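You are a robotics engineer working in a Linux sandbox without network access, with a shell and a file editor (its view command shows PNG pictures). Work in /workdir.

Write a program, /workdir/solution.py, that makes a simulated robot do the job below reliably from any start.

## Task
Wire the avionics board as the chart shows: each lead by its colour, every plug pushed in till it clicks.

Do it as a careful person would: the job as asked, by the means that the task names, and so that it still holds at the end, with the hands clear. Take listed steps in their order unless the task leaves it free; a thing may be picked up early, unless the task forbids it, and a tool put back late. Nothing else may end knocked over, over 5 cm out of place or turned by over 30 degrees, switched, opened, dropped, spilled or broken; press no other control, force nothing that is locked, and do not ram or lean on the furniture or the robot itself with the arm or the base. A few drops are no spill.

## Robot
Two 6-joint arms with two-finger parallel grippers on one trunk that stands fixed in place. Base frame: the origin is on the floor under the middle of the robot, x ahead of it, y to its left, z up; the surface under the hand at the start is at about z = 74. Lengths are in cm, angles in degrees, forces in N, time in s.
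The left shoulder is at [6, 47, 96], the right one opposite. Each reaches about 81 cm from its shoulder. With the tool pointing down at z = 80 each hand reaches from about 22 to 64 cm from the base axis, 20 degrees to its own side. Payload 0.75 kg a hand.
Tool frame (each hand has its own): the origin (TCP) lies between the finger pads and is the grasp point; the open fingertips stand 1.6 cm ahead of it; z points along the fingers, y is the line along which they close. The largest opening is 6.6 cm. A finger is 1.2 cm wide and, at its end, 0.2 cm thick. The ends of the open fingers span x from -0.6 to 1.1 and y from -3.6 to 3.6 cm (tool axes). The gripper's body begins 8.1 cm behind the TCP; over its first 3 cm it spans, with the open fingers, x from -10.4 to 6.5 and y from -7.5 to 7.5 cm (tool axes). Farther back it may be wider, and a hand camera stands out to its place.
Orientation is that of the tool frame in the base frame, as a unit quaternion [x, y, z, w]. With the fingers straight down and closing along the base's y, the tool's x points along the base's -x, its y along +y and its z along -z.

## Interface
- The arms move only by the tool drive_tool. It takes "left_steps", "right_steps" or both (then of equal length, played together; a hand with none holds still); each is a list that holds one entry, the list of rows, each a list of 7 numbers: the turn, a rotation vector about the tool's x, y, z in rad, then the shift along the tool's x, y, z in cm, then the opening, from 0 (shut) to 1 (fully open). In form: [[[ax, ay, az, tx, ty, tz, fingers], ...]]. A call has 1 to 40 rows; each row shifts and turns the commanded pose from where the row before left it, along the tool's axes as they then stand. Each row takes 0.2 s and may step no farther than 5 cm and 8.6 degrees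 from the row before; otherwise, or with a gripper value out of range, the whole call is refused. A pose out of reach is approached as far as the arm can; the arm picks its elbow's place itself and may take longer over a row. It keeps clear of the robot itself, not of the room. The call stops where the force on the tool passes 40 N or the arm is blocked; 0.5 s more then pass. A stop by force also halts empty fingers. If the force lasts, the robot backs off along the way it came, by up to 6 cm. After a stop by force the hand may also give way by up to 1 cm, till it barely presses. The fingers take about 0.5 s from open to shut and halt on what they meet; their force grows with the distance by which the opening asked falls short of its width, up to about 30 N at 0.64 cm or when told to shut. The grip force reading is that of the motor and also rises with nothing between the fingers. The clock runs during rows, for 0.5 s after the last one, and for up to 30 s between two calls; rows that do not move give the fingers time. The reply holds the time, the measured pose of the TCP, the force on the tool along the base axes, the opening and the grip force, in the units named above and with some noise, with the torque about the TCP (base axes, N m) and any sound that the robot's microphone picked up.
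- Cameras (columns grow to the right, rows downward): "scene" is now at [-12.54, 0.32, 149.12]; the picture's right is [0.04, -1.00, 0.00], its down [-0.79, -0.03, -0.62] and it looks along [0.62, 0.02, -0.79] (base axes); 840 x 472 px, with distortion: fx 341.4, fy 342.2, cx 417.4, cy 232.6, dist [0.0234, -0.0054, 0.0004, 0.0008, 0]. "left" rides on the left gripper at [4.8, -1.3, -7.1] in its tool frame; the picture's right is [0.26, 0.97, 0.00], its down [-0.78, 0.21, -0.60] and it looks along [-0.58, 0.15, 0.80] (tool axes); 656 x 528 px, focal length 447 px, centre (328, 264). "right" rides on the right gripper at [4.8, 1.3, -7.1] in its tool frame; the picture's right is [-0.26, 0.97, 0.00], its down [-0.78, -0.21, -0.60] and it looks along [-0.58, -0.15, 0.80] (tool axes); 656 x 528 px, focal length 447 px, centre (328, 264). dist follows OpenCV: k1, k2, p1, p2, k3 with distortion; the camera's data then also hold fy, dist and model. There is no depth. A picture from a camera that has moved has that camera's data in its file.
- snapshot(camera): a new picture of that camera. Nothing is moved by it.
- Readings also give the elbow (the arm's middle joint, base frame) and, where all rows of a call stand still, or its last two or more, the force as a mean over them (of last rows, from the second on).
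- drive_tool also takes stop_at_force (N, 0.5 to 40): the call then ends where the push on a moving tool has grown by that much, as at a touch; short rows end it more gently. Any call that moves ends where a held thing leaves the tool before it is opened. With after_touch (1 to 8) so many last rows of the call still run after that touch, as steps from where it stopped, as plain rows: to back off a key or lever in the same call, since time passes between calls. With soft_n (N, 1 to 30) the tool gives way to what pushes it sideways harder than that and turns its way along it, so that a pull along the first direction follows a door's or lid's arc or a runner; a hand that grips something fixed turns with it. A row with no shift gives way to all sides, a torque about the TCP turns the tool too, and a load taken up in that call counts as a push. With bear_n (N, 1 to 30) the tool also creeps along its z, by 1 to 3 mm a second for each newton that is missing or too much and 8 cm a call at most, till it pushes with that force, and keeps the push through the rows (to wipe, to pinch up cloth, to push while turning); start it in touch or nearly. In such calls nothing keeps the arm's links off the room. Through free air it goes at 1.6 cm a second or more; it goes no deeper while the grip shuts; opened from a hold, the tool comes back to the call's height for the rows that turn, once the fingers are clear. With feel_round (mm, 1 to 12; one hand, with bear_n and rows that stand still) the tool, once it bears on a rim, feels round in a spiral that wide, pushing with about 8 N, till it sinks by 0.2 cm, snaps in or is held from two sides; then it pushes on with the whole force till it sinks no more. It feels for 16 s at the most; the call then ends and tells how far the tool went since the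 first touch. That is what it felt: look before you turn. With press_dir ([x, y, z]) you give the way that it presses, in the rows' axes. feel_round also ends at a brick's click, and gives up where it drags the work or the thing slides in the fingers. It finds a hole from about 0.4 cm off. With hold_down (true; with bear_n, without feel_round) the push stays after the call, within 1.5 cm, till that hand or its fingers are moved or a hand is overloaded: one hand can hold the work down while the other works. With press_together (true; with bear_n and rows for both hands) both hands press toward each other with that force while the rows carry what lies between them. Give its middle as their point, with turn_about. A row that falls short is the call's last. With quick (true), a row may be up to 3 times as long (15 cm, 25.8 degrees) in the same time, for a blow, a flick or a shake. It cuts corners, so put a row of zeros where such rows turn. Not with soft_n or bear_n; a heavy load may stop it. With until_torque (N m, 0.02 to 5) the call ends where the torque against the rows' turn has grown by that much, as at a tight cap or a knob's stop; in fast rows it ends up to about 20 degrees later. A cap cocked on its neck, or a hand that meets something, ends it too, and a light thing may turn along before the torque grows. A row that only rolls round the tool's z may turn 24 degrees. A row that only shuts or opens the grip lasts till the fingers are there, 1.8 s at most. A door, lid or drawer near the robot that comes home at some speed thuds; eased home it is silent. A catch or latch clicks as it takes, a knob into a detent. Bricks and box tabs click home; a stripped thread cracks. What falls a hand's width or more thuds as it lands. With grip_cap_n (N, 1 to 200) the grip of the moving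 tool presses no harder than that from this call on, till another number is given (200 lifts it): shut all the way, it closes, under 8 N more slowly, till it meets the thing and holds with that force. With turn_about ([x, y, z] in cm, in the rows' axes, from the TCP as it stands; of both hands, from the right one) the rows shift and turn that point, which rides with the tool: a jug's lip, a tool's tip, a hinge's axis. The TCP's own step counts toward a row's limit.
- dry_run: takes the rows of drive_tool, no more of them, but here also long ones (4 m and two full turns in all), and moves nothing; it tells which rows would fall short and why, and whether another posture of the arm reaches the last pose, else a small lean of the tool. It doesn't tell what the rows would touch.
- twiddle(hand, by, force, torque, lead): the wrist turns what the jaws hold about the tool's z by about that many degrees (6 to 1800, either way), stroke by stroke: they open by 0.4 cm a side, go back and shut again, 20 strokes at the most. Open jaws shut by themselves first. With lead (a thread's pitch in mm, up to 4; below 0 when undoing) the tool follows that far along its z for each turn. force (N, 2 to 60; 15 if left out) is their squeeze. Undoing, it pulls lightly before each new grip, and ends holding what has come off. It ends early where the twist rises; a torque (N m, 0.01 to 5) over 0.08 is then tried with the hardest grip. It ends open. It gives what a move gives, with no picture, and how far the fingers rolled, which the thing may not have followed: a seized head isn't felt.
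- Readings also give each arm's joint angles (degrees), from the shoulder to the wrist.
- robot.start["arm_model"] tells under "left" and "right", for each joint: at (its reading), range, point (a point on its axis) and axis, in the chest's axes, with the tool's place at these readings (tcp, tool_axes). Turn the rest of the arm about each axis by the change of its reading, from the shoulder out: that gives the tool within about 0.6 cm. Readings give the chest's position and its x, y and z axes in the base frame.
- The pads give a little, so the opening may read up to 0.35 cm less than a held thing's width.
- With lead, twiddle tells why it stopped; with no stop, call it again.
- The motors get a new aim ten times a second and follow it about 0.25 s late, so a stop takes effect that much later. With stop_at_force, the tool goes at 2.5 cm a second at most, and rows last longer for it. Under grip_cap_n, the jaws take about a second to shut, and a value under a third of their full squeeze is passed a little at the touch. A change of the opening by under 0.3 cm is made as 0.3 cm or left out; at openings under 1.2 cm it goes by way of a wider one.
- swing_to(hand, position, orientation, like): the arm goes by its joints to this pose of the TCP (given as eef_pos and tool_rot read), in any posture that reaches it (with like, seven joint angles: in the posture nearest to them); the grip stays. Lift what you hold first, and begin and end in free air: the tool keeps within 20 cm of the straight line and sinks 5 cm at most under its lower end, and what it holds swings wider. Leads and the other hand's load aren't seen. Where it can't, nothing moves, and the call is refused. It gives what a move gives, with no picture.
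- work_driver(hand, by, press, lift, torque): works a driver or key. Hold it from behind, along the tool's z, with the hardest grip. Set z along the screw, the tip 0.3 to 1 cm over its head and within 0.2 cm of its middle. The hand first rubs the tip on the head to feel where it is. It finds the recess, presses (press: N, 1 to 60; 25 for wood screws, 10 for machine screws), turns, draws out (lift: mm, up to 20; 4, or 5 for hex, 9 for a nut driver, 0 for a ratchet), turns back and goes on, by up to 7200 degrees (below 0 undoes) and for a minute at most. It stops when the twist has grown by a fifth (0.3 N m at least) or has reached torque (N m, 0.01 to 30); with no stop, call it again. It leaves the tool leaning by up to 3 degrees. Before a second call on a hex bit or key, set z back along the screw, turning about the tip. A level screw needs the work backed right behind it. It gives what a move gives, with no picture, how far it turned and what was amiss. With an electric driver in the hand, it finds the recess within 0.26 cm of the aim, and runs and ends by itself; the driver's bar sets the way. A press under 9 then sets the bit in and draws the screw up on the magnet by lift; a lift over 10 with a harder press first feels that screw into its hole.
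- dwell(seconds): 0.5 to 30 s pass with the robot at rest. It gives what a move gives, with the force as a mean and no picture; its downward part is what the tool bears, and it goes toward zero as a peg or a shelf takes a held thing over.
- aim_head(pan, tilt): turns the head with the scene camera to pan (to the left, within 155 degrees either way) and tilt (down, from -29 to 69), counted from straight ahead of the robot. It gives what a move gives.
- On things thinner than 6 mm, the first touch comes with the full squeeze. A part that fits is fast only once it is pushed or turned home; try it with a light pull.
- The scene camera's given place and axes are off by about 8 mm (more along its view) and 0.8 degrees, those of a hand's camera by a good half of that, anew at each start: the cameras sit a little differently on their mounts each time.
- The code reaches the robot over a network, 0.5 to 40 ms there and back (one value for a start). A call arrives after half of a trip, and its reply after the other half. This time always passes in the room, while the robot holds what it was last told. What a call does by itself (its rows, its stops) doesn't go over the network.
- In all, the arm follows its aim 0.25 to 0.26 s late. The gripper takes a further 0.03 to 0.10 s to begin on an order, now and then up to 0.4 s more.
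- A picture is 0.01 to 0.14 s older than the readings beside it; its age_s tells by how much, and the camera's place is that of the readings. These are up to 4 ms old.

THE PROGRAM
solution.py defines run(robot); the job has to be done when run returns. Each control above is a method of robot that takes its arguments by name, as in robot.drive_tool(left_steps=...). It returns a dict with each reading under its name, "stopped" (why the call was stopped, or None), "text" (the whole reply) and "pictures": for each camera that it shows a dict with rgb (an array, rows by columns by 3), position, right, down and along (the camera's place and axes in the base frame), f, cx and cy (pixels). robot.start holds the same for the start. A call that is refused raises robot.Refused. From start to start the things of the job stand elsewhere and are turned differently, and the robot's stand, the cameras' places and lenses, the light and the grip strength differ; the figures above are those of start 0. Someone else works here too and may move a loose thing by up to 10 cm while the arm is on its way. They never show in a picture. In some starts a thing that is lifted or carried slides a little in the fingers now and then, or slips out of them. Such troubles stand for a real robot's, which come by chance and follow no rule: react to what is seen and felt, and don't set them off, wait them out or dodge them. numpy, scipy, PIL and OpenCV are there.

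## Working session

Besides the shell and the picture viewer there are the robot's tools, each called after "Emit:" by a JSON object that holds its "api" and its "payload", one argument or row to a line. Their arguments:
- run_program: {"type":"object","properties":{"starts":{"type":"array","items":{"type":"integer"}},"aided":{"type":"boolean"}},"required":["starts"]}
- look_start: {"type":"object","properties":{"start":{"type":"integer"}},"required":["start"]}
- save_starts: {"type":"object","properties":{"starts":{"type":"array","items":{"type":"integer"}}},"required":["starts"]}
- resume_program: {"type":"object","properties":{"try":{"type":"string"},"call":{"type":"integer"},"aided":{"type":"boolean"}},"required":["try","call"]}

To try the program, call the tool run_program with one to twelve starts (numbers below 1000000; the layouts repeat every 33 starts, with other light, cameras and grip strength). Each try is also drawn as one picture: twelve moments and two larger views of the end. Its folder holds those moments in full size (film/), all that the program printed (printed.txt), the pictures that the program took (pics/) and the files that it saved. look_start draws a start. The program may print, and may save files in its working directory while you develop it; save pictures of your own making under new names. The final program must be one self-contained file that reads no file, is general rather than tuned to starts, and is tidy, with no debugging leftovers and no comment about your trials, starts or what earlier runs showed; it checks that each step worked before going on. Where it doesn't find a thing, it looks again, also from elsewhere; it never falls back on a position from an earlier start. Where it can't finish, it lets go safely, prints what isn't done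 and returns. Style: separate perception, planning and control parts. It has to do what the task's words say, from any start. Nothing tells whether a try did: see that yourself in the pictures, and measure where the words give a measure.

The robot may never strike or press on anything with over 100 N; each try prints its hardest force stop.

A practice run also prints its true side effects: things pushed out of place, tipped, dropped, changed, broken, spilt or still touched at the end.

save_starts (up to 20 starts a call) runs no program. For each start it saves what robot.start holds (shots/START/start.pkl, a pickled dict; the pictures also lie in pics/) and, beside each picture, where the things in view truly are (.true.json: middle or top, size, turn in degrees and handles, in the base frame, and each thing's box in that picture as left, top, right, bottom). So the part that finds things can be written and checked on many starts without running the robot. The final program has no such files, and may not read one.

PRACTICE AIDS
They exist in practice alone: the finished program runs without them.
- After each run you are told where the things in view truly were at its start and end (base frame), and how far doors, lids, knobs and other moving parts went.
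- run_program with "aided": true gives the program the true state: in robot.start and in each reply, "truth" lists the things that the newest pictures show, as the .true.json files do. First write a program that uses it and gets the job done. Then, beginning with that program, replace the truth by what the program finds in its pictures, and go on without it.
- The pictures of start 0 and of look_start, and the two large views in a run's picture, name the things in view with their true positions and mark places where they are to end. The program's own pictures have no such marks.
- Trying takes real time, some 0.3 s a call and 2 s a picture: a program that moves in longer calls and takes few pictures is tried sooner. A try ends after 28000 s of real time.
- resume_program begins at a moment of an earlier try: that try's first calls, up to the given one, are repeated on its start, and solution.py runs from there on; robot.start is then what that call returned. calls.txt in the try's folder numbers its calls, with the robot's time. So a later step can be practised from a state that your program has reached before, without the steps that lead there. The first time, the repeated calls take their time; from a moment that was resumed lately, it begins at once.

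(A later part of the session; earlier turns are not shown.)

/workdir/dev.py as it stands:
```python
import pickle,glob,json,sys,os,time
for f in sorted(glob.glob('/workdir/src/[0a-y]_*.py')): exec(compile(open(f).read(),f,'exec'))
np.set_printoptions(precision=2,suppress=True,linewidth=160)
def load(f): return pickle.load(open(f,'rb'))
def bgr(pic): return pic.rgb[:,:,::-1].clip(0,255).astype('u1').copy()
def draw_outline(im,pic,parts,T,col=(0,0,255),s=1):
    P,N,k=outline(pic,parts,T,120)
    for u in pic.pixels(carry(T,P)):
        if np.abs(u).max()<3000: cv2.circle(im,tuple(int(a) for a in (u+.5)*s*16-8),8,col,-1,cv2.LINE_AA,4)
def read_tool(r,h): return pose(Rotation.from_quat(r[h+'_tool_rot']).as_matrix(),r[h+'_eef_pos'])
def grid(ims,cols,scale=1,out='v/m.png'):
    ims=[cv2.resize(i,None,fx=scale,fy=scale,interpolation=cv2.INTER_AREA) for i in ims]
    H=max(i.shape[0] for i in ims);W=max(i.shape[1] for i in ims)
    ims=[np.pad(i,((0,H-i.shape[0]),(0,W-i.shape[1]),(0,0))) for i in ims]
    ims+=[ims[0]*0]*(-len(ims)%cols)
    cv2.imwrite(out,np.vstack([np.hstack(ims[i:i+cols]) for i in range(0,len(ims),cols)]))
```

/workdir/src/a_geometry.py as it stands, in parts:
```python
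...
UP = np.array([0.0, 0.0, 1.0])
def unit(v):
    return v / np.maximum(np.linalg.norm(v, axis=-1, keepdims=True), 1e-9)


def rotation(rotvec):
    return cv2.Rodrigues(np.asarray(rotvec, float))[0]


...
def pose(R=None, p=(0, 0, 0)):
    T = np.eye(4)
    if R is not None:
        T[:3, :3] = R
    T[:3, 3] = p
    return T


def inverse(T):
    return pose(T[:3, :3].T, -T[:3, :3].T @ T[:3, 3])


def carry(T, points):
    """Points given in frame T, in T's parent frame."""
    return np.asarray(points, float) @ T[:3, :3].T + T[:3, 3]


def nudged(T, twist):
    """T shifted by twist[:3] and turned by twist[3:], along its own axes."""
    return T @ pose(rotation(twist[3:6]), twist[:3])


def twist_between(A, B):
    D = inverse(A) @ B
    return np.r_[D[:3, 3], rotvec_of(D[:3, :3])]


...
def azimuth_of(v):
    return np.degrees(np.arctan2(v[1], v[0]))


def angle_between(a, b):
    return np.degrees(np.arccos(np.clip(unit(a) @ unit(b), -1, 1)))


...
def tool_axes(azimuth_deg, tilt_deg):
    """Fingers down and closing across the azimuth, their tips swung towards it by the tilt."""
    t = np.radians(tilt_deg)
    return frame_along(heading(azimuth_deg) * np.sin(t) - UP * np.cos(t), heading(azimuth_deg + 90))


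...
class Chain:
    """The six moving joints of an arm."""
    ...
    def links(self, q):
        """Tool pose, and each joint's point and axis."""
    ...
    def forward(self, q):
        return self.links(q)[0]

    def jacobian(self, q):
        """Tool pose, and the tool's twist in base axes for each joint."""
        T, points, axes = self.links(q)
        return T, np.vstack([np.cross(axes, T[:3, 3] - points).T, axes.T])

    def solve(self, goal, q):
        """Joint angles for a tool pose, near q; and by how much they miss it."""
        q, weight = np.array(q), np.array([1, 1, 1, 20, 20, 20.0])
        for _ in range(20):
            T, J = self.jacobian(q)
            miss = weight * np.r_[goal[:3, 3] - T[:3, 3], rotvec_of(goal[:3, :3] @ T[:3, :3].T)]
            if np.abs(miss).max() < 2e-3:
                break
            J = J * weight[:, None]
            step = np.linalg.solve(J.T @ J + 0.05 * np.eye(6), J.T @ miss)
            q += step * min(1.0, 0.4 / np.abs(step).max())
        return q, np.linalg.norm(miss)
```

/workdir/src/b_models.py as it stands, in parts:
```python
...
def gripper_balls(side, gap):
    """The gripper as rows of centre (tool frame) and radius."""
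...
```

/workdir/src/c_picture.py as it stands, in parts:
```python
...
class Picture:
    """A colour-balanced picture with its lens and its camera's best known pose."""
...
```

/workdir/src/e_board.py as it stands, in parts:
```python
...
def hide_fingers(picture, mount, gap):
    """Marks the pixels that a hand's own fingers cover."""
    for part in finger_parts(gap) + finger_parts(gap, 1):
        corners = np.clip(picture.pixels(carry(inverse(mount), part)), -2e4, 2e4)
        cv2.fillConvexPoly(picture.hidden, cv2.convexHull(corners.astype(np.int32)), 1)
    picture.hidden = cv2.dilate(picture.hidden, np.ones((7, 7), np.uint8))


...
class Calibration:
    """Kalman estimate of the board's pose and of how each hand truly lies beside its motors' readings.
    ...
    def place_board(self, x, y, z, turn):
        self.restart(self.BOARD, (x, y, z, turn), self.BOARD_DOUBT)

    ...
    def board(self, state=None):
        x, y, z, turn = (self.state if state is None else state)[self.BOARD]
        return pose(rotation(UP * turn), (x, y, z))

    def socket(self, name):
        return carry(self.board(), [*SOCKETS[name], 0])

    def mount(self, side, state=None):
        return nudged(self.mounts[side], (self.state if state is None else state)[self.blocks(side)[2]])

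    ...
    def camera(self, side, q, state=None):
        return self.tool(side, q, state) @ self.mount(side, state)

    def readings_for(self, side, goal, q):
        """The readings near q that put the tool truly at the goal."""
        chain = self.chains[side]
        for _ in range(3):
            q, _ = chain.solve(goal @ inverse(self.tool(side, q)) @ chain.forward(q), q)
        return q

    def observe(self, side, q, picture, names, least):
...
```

```bash
cd /workdir; python - <<'E'
s=open('src/a_geometry.py').read()
s=s.replace('''    def solve(self, goal, q):
        """Joint angles for a tool pose, near q; and by how much they miss it."""''','''    def posture(self, goal):
        """Joint angles for a tool pose with the elbow up and the wrist bent forward, or None beyond reach."""
        upper, fore = self.points[2] - self.shoulder, self.points[4] - self.points[2]
        wrist = carry(goal @ inverse(self.tool), self.points[4]) - self.shoulder
        a, b, c = (np.linalg.norm(v) for v in (upper, fore, wrist))
        if not 15 < c < a + b:
            return None
        ahead = unit((upper + fore) * [1, 1, 0])
        rise = np.arcsin(wrist[2] / c)
        upper_turn = rise + np.arccos((a * a + c * c - b * b) / (2 * a * c)) - np.arctan2(upper[2], upper @ ahead)
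        fore_turn = rise - np.arccos((b * b + c * c - a * a) / (2 * b * c)) - np.arctan2(fore[2], fore @ ahead)
        senses = np.sign([self.axes[0, 2], *np.cross(self.axes[1:3], ahead)[:, 2]])
        turns = senses * [np.radians(azimuth_of(wrist) - azimuth_of(ahead)), upper_turn, fore_turn - upper_turn]
        arm = np.linalg.multi_dot([rotation(axis * turn) for axis, turn in zip(self.axes, turns)])
        basis = np.column_stack([self.axes[3], self.axes[4], np.cross(self.axes[3], self.axes[4])])
        M = basis.T @ arm.T @ goal[:3, :3] @ self.tool[:3, :3].T @ rotation(self.axes[4] * self.zero[4]) @ basis
        bend = np.arccos(np.clip(M[0, 0], -1, 1)) - self.zero[4]
        q = self.zero + np.r_[turns, np.arctan2(M[1, 0], -M[2, 0]), bend, np.arctan2(M[0, 1], M[0, 2])]
        return (q + np.pi) % (2 * np.pi) - np.pi

    def between(self, start, end, shares, lift=0.0):
        """Joint angles on the way: the wrist's joints turn evenly and the tool goes straight, or in an arch."""
        a, b = self.forward(start)[:3, 3], self.forward(end)[:3, 3]
        path, bend = [], np.zeros(6)
        for share in shares:
            q = start + share * (end - start)
            for _ in range(3):
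                T, J = self.jacobian(q + bend)
                J, miss = J[:3, :3], a + share * (b - a) + lift * np.sin(np.pi * share) ** 0.7 * UP - T[:3, 3]
                bend[:3] += np.clip(np.linalg.solve(J.T @ J + 2 * np.eye(3), J.T @ miss), -0.2, 0.2)
            path.append(q + bend)
        return path

    def solve(self, goal, q):
        """Joint angles for a tool pose, near q."""''').replace("        return q, np.linalg.norm(miss)\n","        return q\n")
open('src/a_geometry.py','w').write(s)
s=open('src/e_board.py').read()
s=s.replace("q, _ = chain.solve(","q = chain.solve(")
open('src/e_board.py','w').write(s)
E
cat > src/f_planning.py <<'E'

# =============================================================================
# Planning: where the hands may be, and how they get there
# =============================================================================

PINCH = np.array([0.2, 0, 0.9])
PLUG_GRIP = np.array([0, 0, -1.5])
CORD_GRIP = CORD_END - [0, 0, 2.5]
SLANT, CORD_SLANT = 50, 75
TIP_BALLS = 12


def grip_pose(point, slant, across=False):
    """A plug's pose in the tool's frame, pinched at a point, with its pin slanting from the fingers towards the camera."""
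    axes = rotation([0, np.radians(slant), 0]) @ rotation([0, 0, np.pi / 2 * across])
    return pose(axes, PINCH) @ pose(None, -point)


def upright(place, azimuth):
    """Pose of a plug that points down, with its width across the azimuth."""
    return pose(tool_axes(azimuth, 0), place)


def hanging_from(cord_end, direction, length):
    """Where the middle of a plug comes to rest on a length of cord that leaves its hold in a direction."""
    bend = angle_between(direction, -UP) / 180
    aside = unit(direction * [1, 1, 0]) * 2.5 * (1 - np.cos(np.pi * bend))
    return cord_end + aside - UP * (length - 4.8 * bend ** 2 + MIDDLE[2] - CORD_END[2])


@dataclass
class Stance:
    """A hand's true pose with the arm's joint angles, the balls that it fills, and how awkward it is."""
    side: str
    tool: np.ndarray
    q: np.ndarray
    balls: np.ndarray
    cost: float


def gap_between(balls, others):
    if not len(others):
        return np.inf
    apart = np.linalg.norm(balls[:, None, :3] - others[None, :, :3], axis=2)
    return (apart - balls[:, 3:] - others[:, 3]).min()


def crowding(gap, least, plenty):
    """Cost of a clearance: none from plenty on, and endless under the least."""
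    return np.inf if gap < least else 10 * max(0.0, (plenty - gap) / (plenty - least)) ** 2


class Planner:
    """Knows what stands in the room, and rates poses and ways of the hands."""
    STAND = ((-20, 0, 70), (40, 70, 15))

    def __init__(self, calibration, wall_y):
        self.calibration, self.chains, self.wall_y = calibration, calibration.chains, wall_y
        self.seated = {}
        depth = SOCKET_HEIGHT / 2
        modules = [((*middle, -depth), (*size, depth)) for middle, size, _ in MODULES]
        others = [((0, 0, -SOCKET_HEIGHT), (*PLATE_HALF, SOCKET_HEIGHT - PLATE_DEPTH)),
                  ((10.3, 0, 0), (1.2, PLATE_HALF[1], 4.2)), ((29, 0, 0), (10, 24, 30)), ((0, 0, -SOCKET_HEIGHT - 50), (200, 200, 50))]
        self.boxes = np.array(modules + others)

    @property
    def table_z(self):
        return self.calibration.board()[2, 3] - SOCKET_HEIGHT

    def free_sockets(self):
        return [name for name in SOCKETS if name not in self.seated]

    def plug_balls(self, seated):
        """The plugs in these sockets with the first bit of their cords."""
        return np.array([(*self.calibration.socket(name) + height * UP, radius) for name, plug in seated.items()
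                         for height, radius in ((0.9, plug.width / 2), (2.0, plug.width / 2), (3.1, 0.35), (4.0, 0.1))]).reshape(-1, 4)

    def room_gap(self, balls):
        """Least clearance between the balls and what is fixed in the room."""
        def to_boxes(points, boxes):
            beyond = np.abs(points[:, None] - boxes[:, 0]) - boxes[:, 1]
            return (np.linalg.norm(np.maximum(beyond, 0), axis=2) + np.minimum(beyond.max(2), 0)).min(1)

        on_board = to_boxes(carry(inverse(self.calibration.board()), balls[:, :3]), self.boxes)
        nearest = np.minimum.reduce([on_board, to_boxes(balls[:, :3], np.array([self.STAND])), balls[:, 1] - self.wall_y - 1.5])
        return (nearest - balls[:, 3]).min()

    def balls(self, side, tool, q, gap):
        local = gripper_balls(side, gap)
        points = self.chains[side].links(q)[1]
        forearm = [(*points[4] + share * (points[2] - points[4]), 3.5) for share in (0.17, 0.34, 0.5, 0.75, 1)]
        return np.vstack([np.column_stack([carry(tool, local[:, :3]), local[:, 3]]), forearm])

    @staticmethod
    def strain(q):
        """Cost of a posture that nears a joint's stop, the straight elbow or the straight wrist."""
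        _, shoulder, elbow, twist, bend, roll = np.degrees(q)
        return (crowding(shoulder, -28, -10) + crowding(elbow, 30, 52) + crowding(-elbow, -165, -145)
                + crowding(-abs(twist), -160, -110) + crowding(bend, 12, 28) + crowding(-bend, -120, -108)
                + crowding(-abs(roll), -167, -145))

    def stance(self, side, tool, gap, others=(), seated=None):
        """Rates a hand's pose among the room, the seated plugs and other stances; the fingertips may touch the room."""
        q = self.chains[side].posture(tool)
        cost = np.inf if q is None else self.strain(q)
        if cost == np.inf:
            return Stance(side, tool, q, np.zeros((0, 4)), cost)
        balls = self.balls(side, tool, q, gap)
        cost += crowding(self.room_gap(balls[TIP_BALLS:]), 0.1, 1.5)
        cost += crowding(gap_between(balls, self.plug_balls(self.seated if seated is None else seated)), -0.4, 1.2)
        cost += max((crowding(gap_between(balls, other.balls), 1.5, 5) for other in others), default=0)
        return Stance(side, tool, q, balls, cost)

    def route(self, starts, goals, gaps, tether=None):
        """Legs that take the hands from their readings to the goals' with room to spare, or None.

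        A leg is a goal for each hand that moves and the height of its arch. tether(tools) tells by how much
        the lead in hand would be overstretched.
        """
        plugs = self.plug_balls(self.seated)

        def room(postures):
            tools = {side: self.calibration.tool(side, postures[side]) for side in SIDES}
            balls = {side: self.balls(side, tools[side], postures[side], gaps[side]) for side in SIDES}
            fixed = min(min(self.room_gap(balls[side]), gap_between(balls[side], plugs)) for side in goals)
            return np.array([fixed, gap_between(*balls.values()), -tether(tools) if tether else 0])

        def shortfall(legs):
            postures, worst = dict(starts), 0.0
            for ends, lift in legs:
                shares = np.linspace(0, 1, 16)[1:]
                paths = {side: self.chains[side].between(postures[side], ends[side], shares, lift) for side in ends}
                for k in range(len(shares)):
                    postures.update({side: path[k] for side, path in paths.items()})
                    worst = max(worst, (wanted - room(postures)).max())
            return worst

        wanted = np.minimum.reduce([[2.5, 3.0, 0.0], room(starts), room({**starts, **goals})]) - 0.3
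        orders = [[goals]] + [[{side: goals[side]} for side in order] for order in permutations(goals) if len(goals) > 1]
        best = (1.2, None)
        for lift, order in product((0, 4, 8, 14), orders):
            legs = [(ends, lift) for ends in order]
            best = min(best, (shortfall(legs), legs), key=lambda pair: pair[0])
            if best[0] <= 0:
                break
        return best[1]
E
cat > src/g_control.py <<'E'

# =============================================================================
# Control: the arms and the cameras
# =============================================================================

class Setback(Exception):
    """A step didn't work out; the job takes stock and tries again."""


class Arm:
    """One arm's readings, and the lag by which joint friction keeps it behind its command."""
    LAG_BACK = np.radians([-0.15, -1.0, -0.3, -0.3, -0.3, -0.2])
    LAG_FORTH = np.radians([0.2, 0.4, 0.25, 0.3, 0.35, 0.3])

    def __init__(self, side, start):
        self.side = side
        self.chain = Chain(start["arm_model"][side], pose(np.transpose(start["chest axes"]), start["chest position"]))
        self.commanded = None
        self.read(start)
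        self.opening = 0.0 if self.gap < 2 else min(1.0, self.gap / FULL_GAP)

    def read(self, reply):
        self.reported = pose(Rotation.from_quat(reply[self.side + "_tool_rot"]).as_matrix(), reply[self.side + "_eef_pos"])
        self.q = self.chain.solve(self.reported, np.radians(reply[self.side + "_joint angles"])[self.chain.moving])
        self.gap = reply[self.side + "_finger_gap"]
        self.force = np.array(reply[self.side + "_ft_force"])
        lag = np.zeros(6) if self.commanded is None else self.commanded - self.q
        self.lag = np.clip(lag, self.LAG_BACK - np.radians(1.3), self.LAG_FORTH + np.radians(1.3))
        self.commanded = self.q + self.lag

    def rows(self, path):
        """Rows that take the joints through a path, each joint led by its lag."""
        q, lag, rows = self.q, self.lag, []
        last = self.chain.forward(self.commanded)
        for step in path:
            lag = np.where(abs(step - self.q) > np.radians(1.5), np.clip(lag, self.LAG_BACK, self.LAG_FORTH), lag)
            lag = np.where(step - q > 5e-4, np.maximum(lag, self.LAG_FORTH), lag)
            lag = np.where(step - q < -5e-4, np.minimum(lag, self.LAG_BACK), lag)
            q, T = step, self.chain.forward(step + lag)
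            twist = twist_between(last, T)
            twist *= min(1.0, 4.9 / max(1e-6, np.linalg.norm(twist[:3])), 0.148 / max(1e-6, np.linalg.norm(twist[3:])))
            rows.append([*map(float, twist[3:]), *map(float, twist[:3]), self.opening])
            last = nudged(last, twist)
        self.commanded = self.chain.solve(last, q + lag)
        return rows


class Hands:
    """Moves both hands in true coordinates and takes pictures."""

    def __init__(self, robot):
        self.robot = robot
        self.arms = {side: Arm(side, robot.start) for side in SIDES}
        mounts = {side: inverse(arm.reported) @ Picture(self.snapshot(side)).pose for side, arm in self.arms.items()}
        self.calibration = Calibration({side: arm.chain for side, arm in self.arms.items()}, mounts)
        self.gains = {side: np.ones(3) for side in SIDES}

    def snapshot(self, camera):
        return self.robot.snapshot(camera=camera)["pictures"][camera]

    def look(self, side):
        picture = Picture(self.snapshot(side), self.gains[side])
        picture.pose = self.calibration.camera(side, self.arms[side].q)
        hide_fingers(picture, self.calibration.mount(side), self.arms[side].gap)
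        return picture

    def tool(self, side):
        return self.calibration.tool(side, self.arms[side].q)

    def absorb(self, reply):
        for arm in self.arms.values():
            arm.read(reply)
        return reply

    def drive(self, rows, **options):
        """Plays each hand's rows. A stop makes the measured pose the commanded one."""
        reply = self.robot.drive_tool(**{side + "_steps": [steps] for side, steps in rows.items()}, **options)
        if reply["stopped"]:
            for side in rows:
                self.arms[side].commanded = None
        return self.absorb(reply)

    def wait(self, seconds):
        self.absorb(self.robot.dwell(seconds=seconds))

    def set_gap(self, side, gap):
        self.arms[side].opening = float(np.clip(gap / FULL_GAP, 0, 1))
        self.drive({side: [[0.0] * 6 + [self.arms[side].opening]]})

    def readings_for(self, side, tool):
        chain = self.arms[side].chain
        q = chain.posture(tool)
        return self.calibration.readings_for(side, tool, self.arms[side].q if q is None else q)

    def sweep(self, ends, lift=0.0, speed=20.0, smooth=False, **options):
        """Takes the hands to these readings in one go, at a speed in cm a second."""
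        count = 1
        for side, end in ends.items():
            arm = self.arms[side]
            path = [arm.q] + arm.chain.between(arm.q, end, np.linspace(0, 1, 9)[1:], lift)
            tools = [arm.chain.forward(q) for q in path]
            twists = np.array([twist_between(a, b) for a, b in zip(tools, tools[1:])])
            pace = max(np.linalg.norm(twists[:, :3], axis=1).max() / (0.2 * speed),
                       np.degrees(np.linalg.norm(twists[:, 3:], axis=1).max()) / 7.5,
                       np.degrees(abs(np.diff(path, axis=0)).max()) / 12)
            count = max(count, int(np.ceil(8 * pace * (1.5 if smooth else 1))))
        shares = np.linspace(0, 1, count + 1)[1:]
        if smooth:
            shares = shares ** 2 * (3 - 2 * shares)
        paths = {side: self.arms[side].chain.between(self.arms[side].q, end, shares, lift) for side, end in ends.items()}
        for first in range(0, count, 40):
            reply = self.drive({side: self.arms[side].rows(path[first:first + 40]) for side, path in paths.items()}, **options)
            if reply["stopped"]:
                raise Setback("a move was stopped: " + reply["stopped"])

    def move(self, side, tool, **options):
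        self.sweep({side: self.readings_for(side, tool)}, **options)

    def settle(self, side, tool, point, tolerance=0.15, tries=4):
        """Corrects until a point that rides with the tool is where the pose puts it."""
        for _ in range(tries):
            if np.linalg.norm(carry(self.tool(side), point) - carry(tool, point)) < tolerance:
                break
            self.move(side, tool)
E
cat > t12.py <<'E'
exec(open('dev.py').read())
d=load('shots/17/start.pkl')
ch={h:Chain(d['arm_model'][h],pose(np.transpose(d['chest axes']),d['chest position'])) for h in SIDES}
rng=np.random.default_rng(0)
for h in SIDES:
    e=[]
    for i in range(200):
        q=np.radians(rng.uniform([-60,-20,30,-150,15,-160],[80,60,140,150,115,160])); p=ch[h].posture(ch[h].forward(q))
        if p is not None: e.append(np.degrees(abs(p-q)))
    print(len(e),np.percentile(e,90,axis=0))
cal=Calibration(ch,{h:np.eye(4) for h in SIDES})
for b in ((38,-4),(43.5,-4),(48.5,-4),(48.5,-8.7),(43.5,-13.7)):
    cal.place_board(*b,77.2,0); P=Planner(cal,b[1]-59); print(b); t=time.time()
    for lead in CHART:
        out=[]
        for s in lead.sockets:
            for h in SIDES:
                azs=range(-100,101,10) if lead.plug.round else (-90,0,90)
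                c=[(P.stance(h,upright(cal.socket(s),az)@inverse(grip_pose(PLUG_GRIP,50)),2.0 if az or lead.plug.round else 2.5).cost,az) for az in azs]
                m=min(c); out.append('%s %s %4.1f@%d'%(s[:7],h[0],*m))
        print('  %-7s'%lead.colour,' | '.join(out))
        for s in lead.sockets: P.seated[s]=lead.plug
print(time.time()-t)
E
python t12.py
```

```text
200 [0.02 0.02 0.05 0.02 0.02 0.04]
200 [0.02 0.02 0.03 0.03 0.02 0.03]
(38, -4)
  orange  CH3 l  0.0@-100 | CH3 r  0.0@-40 | ELEVATO l  0.0@-20 | ELEVATO r  0.0@-10
  green   CH2 l  0.0@-90 | CH2 r  0.1@-30 | RUDDER l  2.3@-30 | RUDDER r  0.1@20
  yellow  CH1 l  0.0@-100 | CH1 r  0.2@-20 | AILERON l  0.0@-10 | AILERON r  0.2@30
  blue    CH4 l  2.8@-10 | CH4 r  0.0@80 | FLAP l  inf@-100 | FLAP r  0.0@-20
  white   RADIO l  0.0@-90 | RADIO r  0.0@0 | RECEIVE l  0.4@-90 | RECEIVE r  1.1@90
  purple  SENSOR l  0.5@0 | SENSOR r  0.0@0 | TILT SE l  0.3@-90 | TILT SE r  2.7@90
  red     SERVO V l  0.8@-90 | SERVO V r  0.5@30 | 6 V l  0.0@-100 | 6 V r  0.1@90
  black   LOGIC V l  0.8@-90 | LOGIC V r  0.8@90 | 5 V l  0.1@-90 | 5 V r  0.3@90
(43.5, -4)
  orange  CH3 l  0.0@-100 | CH3 r  0.0@-30 | ELEVATO l  0.0@-10 | ELEVATO r  0.0@0
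  green   CH2 l  0.0@-90 | CH2 r  0.2@90 | RUDDER l  2.4@-30 | RUDDER r  0.6@10
  yellow  CH1 l  0.0@-100 | CH1 r  0.3@90 | AILERON l  0.0@-10 | AILERON r  3.2@40
  blue    CH4 l  4.5@-10 | CH4 r  0.0@80 | FLAP l  inf@-100 | FLAP r  0.0@-20
  white   RADIO l  0.0@-90 | RADIO r  0.0@0 | RECEIVE l  0.0@-90 | RECEIVE r  0.0@90
  purple  SENSOR l  5.9@0 | SENSOR r  0.0@0 | TILT SE l  2.3@-90 | TILT SE r  0.1@90
  red     SERVO V l  0.8@-90 | SERVO V r  0.8@90 | 6 V l  0.0@-100 | 6 V r  0.0@-50
  black   LOGIC V l  0.8@-90 | LOGIC V r  0.8@90 | 5 V l  0.0@-30 | 5 V r  0.0@-30
(48.5, -4)
  orange  CH3 l  0.0@-80 | CH3 r  0.0@-20 | ELEVATO l  0.0@-10 | ELEVATO r  0.0@10
  green   CH2 l  0.0@-90 | CH2 r  0.2@90 | RUDDER l 10.4@-40 | RUDDER r  0.6@10
  yellow  CH1 l  0.0@-100 | CH1 r  0.3@90 | AILERON l  0.0@0 | AILERON r  inf@-100
  blue    CH4 l  7.4@-20 | CH4 r  0.0@70 | FLAP l  inf@-100 | FLAP r  0.0@-20
  white   RADIO l  0.0@-90 | RADIO r  0.0@0 | RECEIVE l  0.0@-90 | RECEIVE r  0.0@90
  purple  SENSOR l  9.7@-90 | SENSOR r  0.0@0 | TILT SE l  inf@-90 | TILT SE r  0.0@-90
  red     SERVO V l  0.8@-90 | SERVO V r  0.8@90 | 6 V l  0.0@-100 | 6 V r  0.0@-40
  black   LOGIC V l  0.8@-90 | LOGIC V r  0.8@90 | 5 V l  0.0@-20 | 5 V r  0.0@-20
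(48.5, -8.7)
  orange  CH3 l  0.7@-70 | CH3 r  0.0@-30 | ELEVATO l  0.1@-20 | ELEVATO r  0.0@0
  green   CH2 l  0.0@-80 | CH2 r  0.1@-30 | RUDDER l  inf@-100 | RUDDER r  1.2@10
  yellow  CH1 l  0.0@-90 | CH1 r  0.2@-20 | AILERON l  0.0@-10 | AILERON r  1.1@30
  blue    CH4 l  inf@-100 | CH4 r  0.0@70 | FLAP l  inf@-100 | FLAP r  0.0@-20
  white   RADIO l  0.0@-90 | RADIO r  0.0@0 | RECEIVE l  0.0@-90 | RECEIVE r  0.0@0
  purple  SENSOR l  inf@-90 | SENSOR r  0.0@0 | TILT SE l  inf@-90 | TILT SE r  0.0@90
  red     SERVO V l  0.8@-90 | SERVO V r  0.8@90 | 6 V l  0.0@-100 | 6 V r  0.0@-60
  black   LOGIC V l  2.0@-90 | LOGIC V r  0.8@90 | 5 V l  0.0@-20 | 5 V r  0.0@-40
(43.5, -13.7)
  orange  CH3 l  2.6@-70 | CH3 r  0.0@-60 | ELEVATO l  0.2@-30 | ELEVATO r  0.0@-20
  green   CH2 l  0.0@-80 | CH2 r  0.0@-50 | RUDDER l  inf@-100 | RUDDER r  0.8@10
  yellow  CH1 l  0.0@-90 | CH1 r  0.0@-40 | AILERON l  0.0@-10 | AILERON r  0.0@0
  blue    CH4 l  inf@-100 | CH4 r  0.0@70 | FLAP l  inf@-100 | FLAP r  0.0@-20
  white   RADIO l  0.0@-90 | RADIO r  0.0@0 | RECEIVE l  0.0@-90 | RECEIVE r  0.0@0
  purple  SENSOR l  inf@-90 | SENSOR r  0.0@0 | TILT SE l  inf@-90 | TILT SE r  1.0@90
  red     SERVO V l  0.8@-90 | SERVO V r  0.8@90 | 6 V l  0.0@-90 | 6 V r  0.0@-70
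  black   LOGIC V l  3.4@-90 | LOGIC V r  0.8@90 | 5 V l  0.0@-30 | 5 V r  0.0@-70
1.1955618858337402
```

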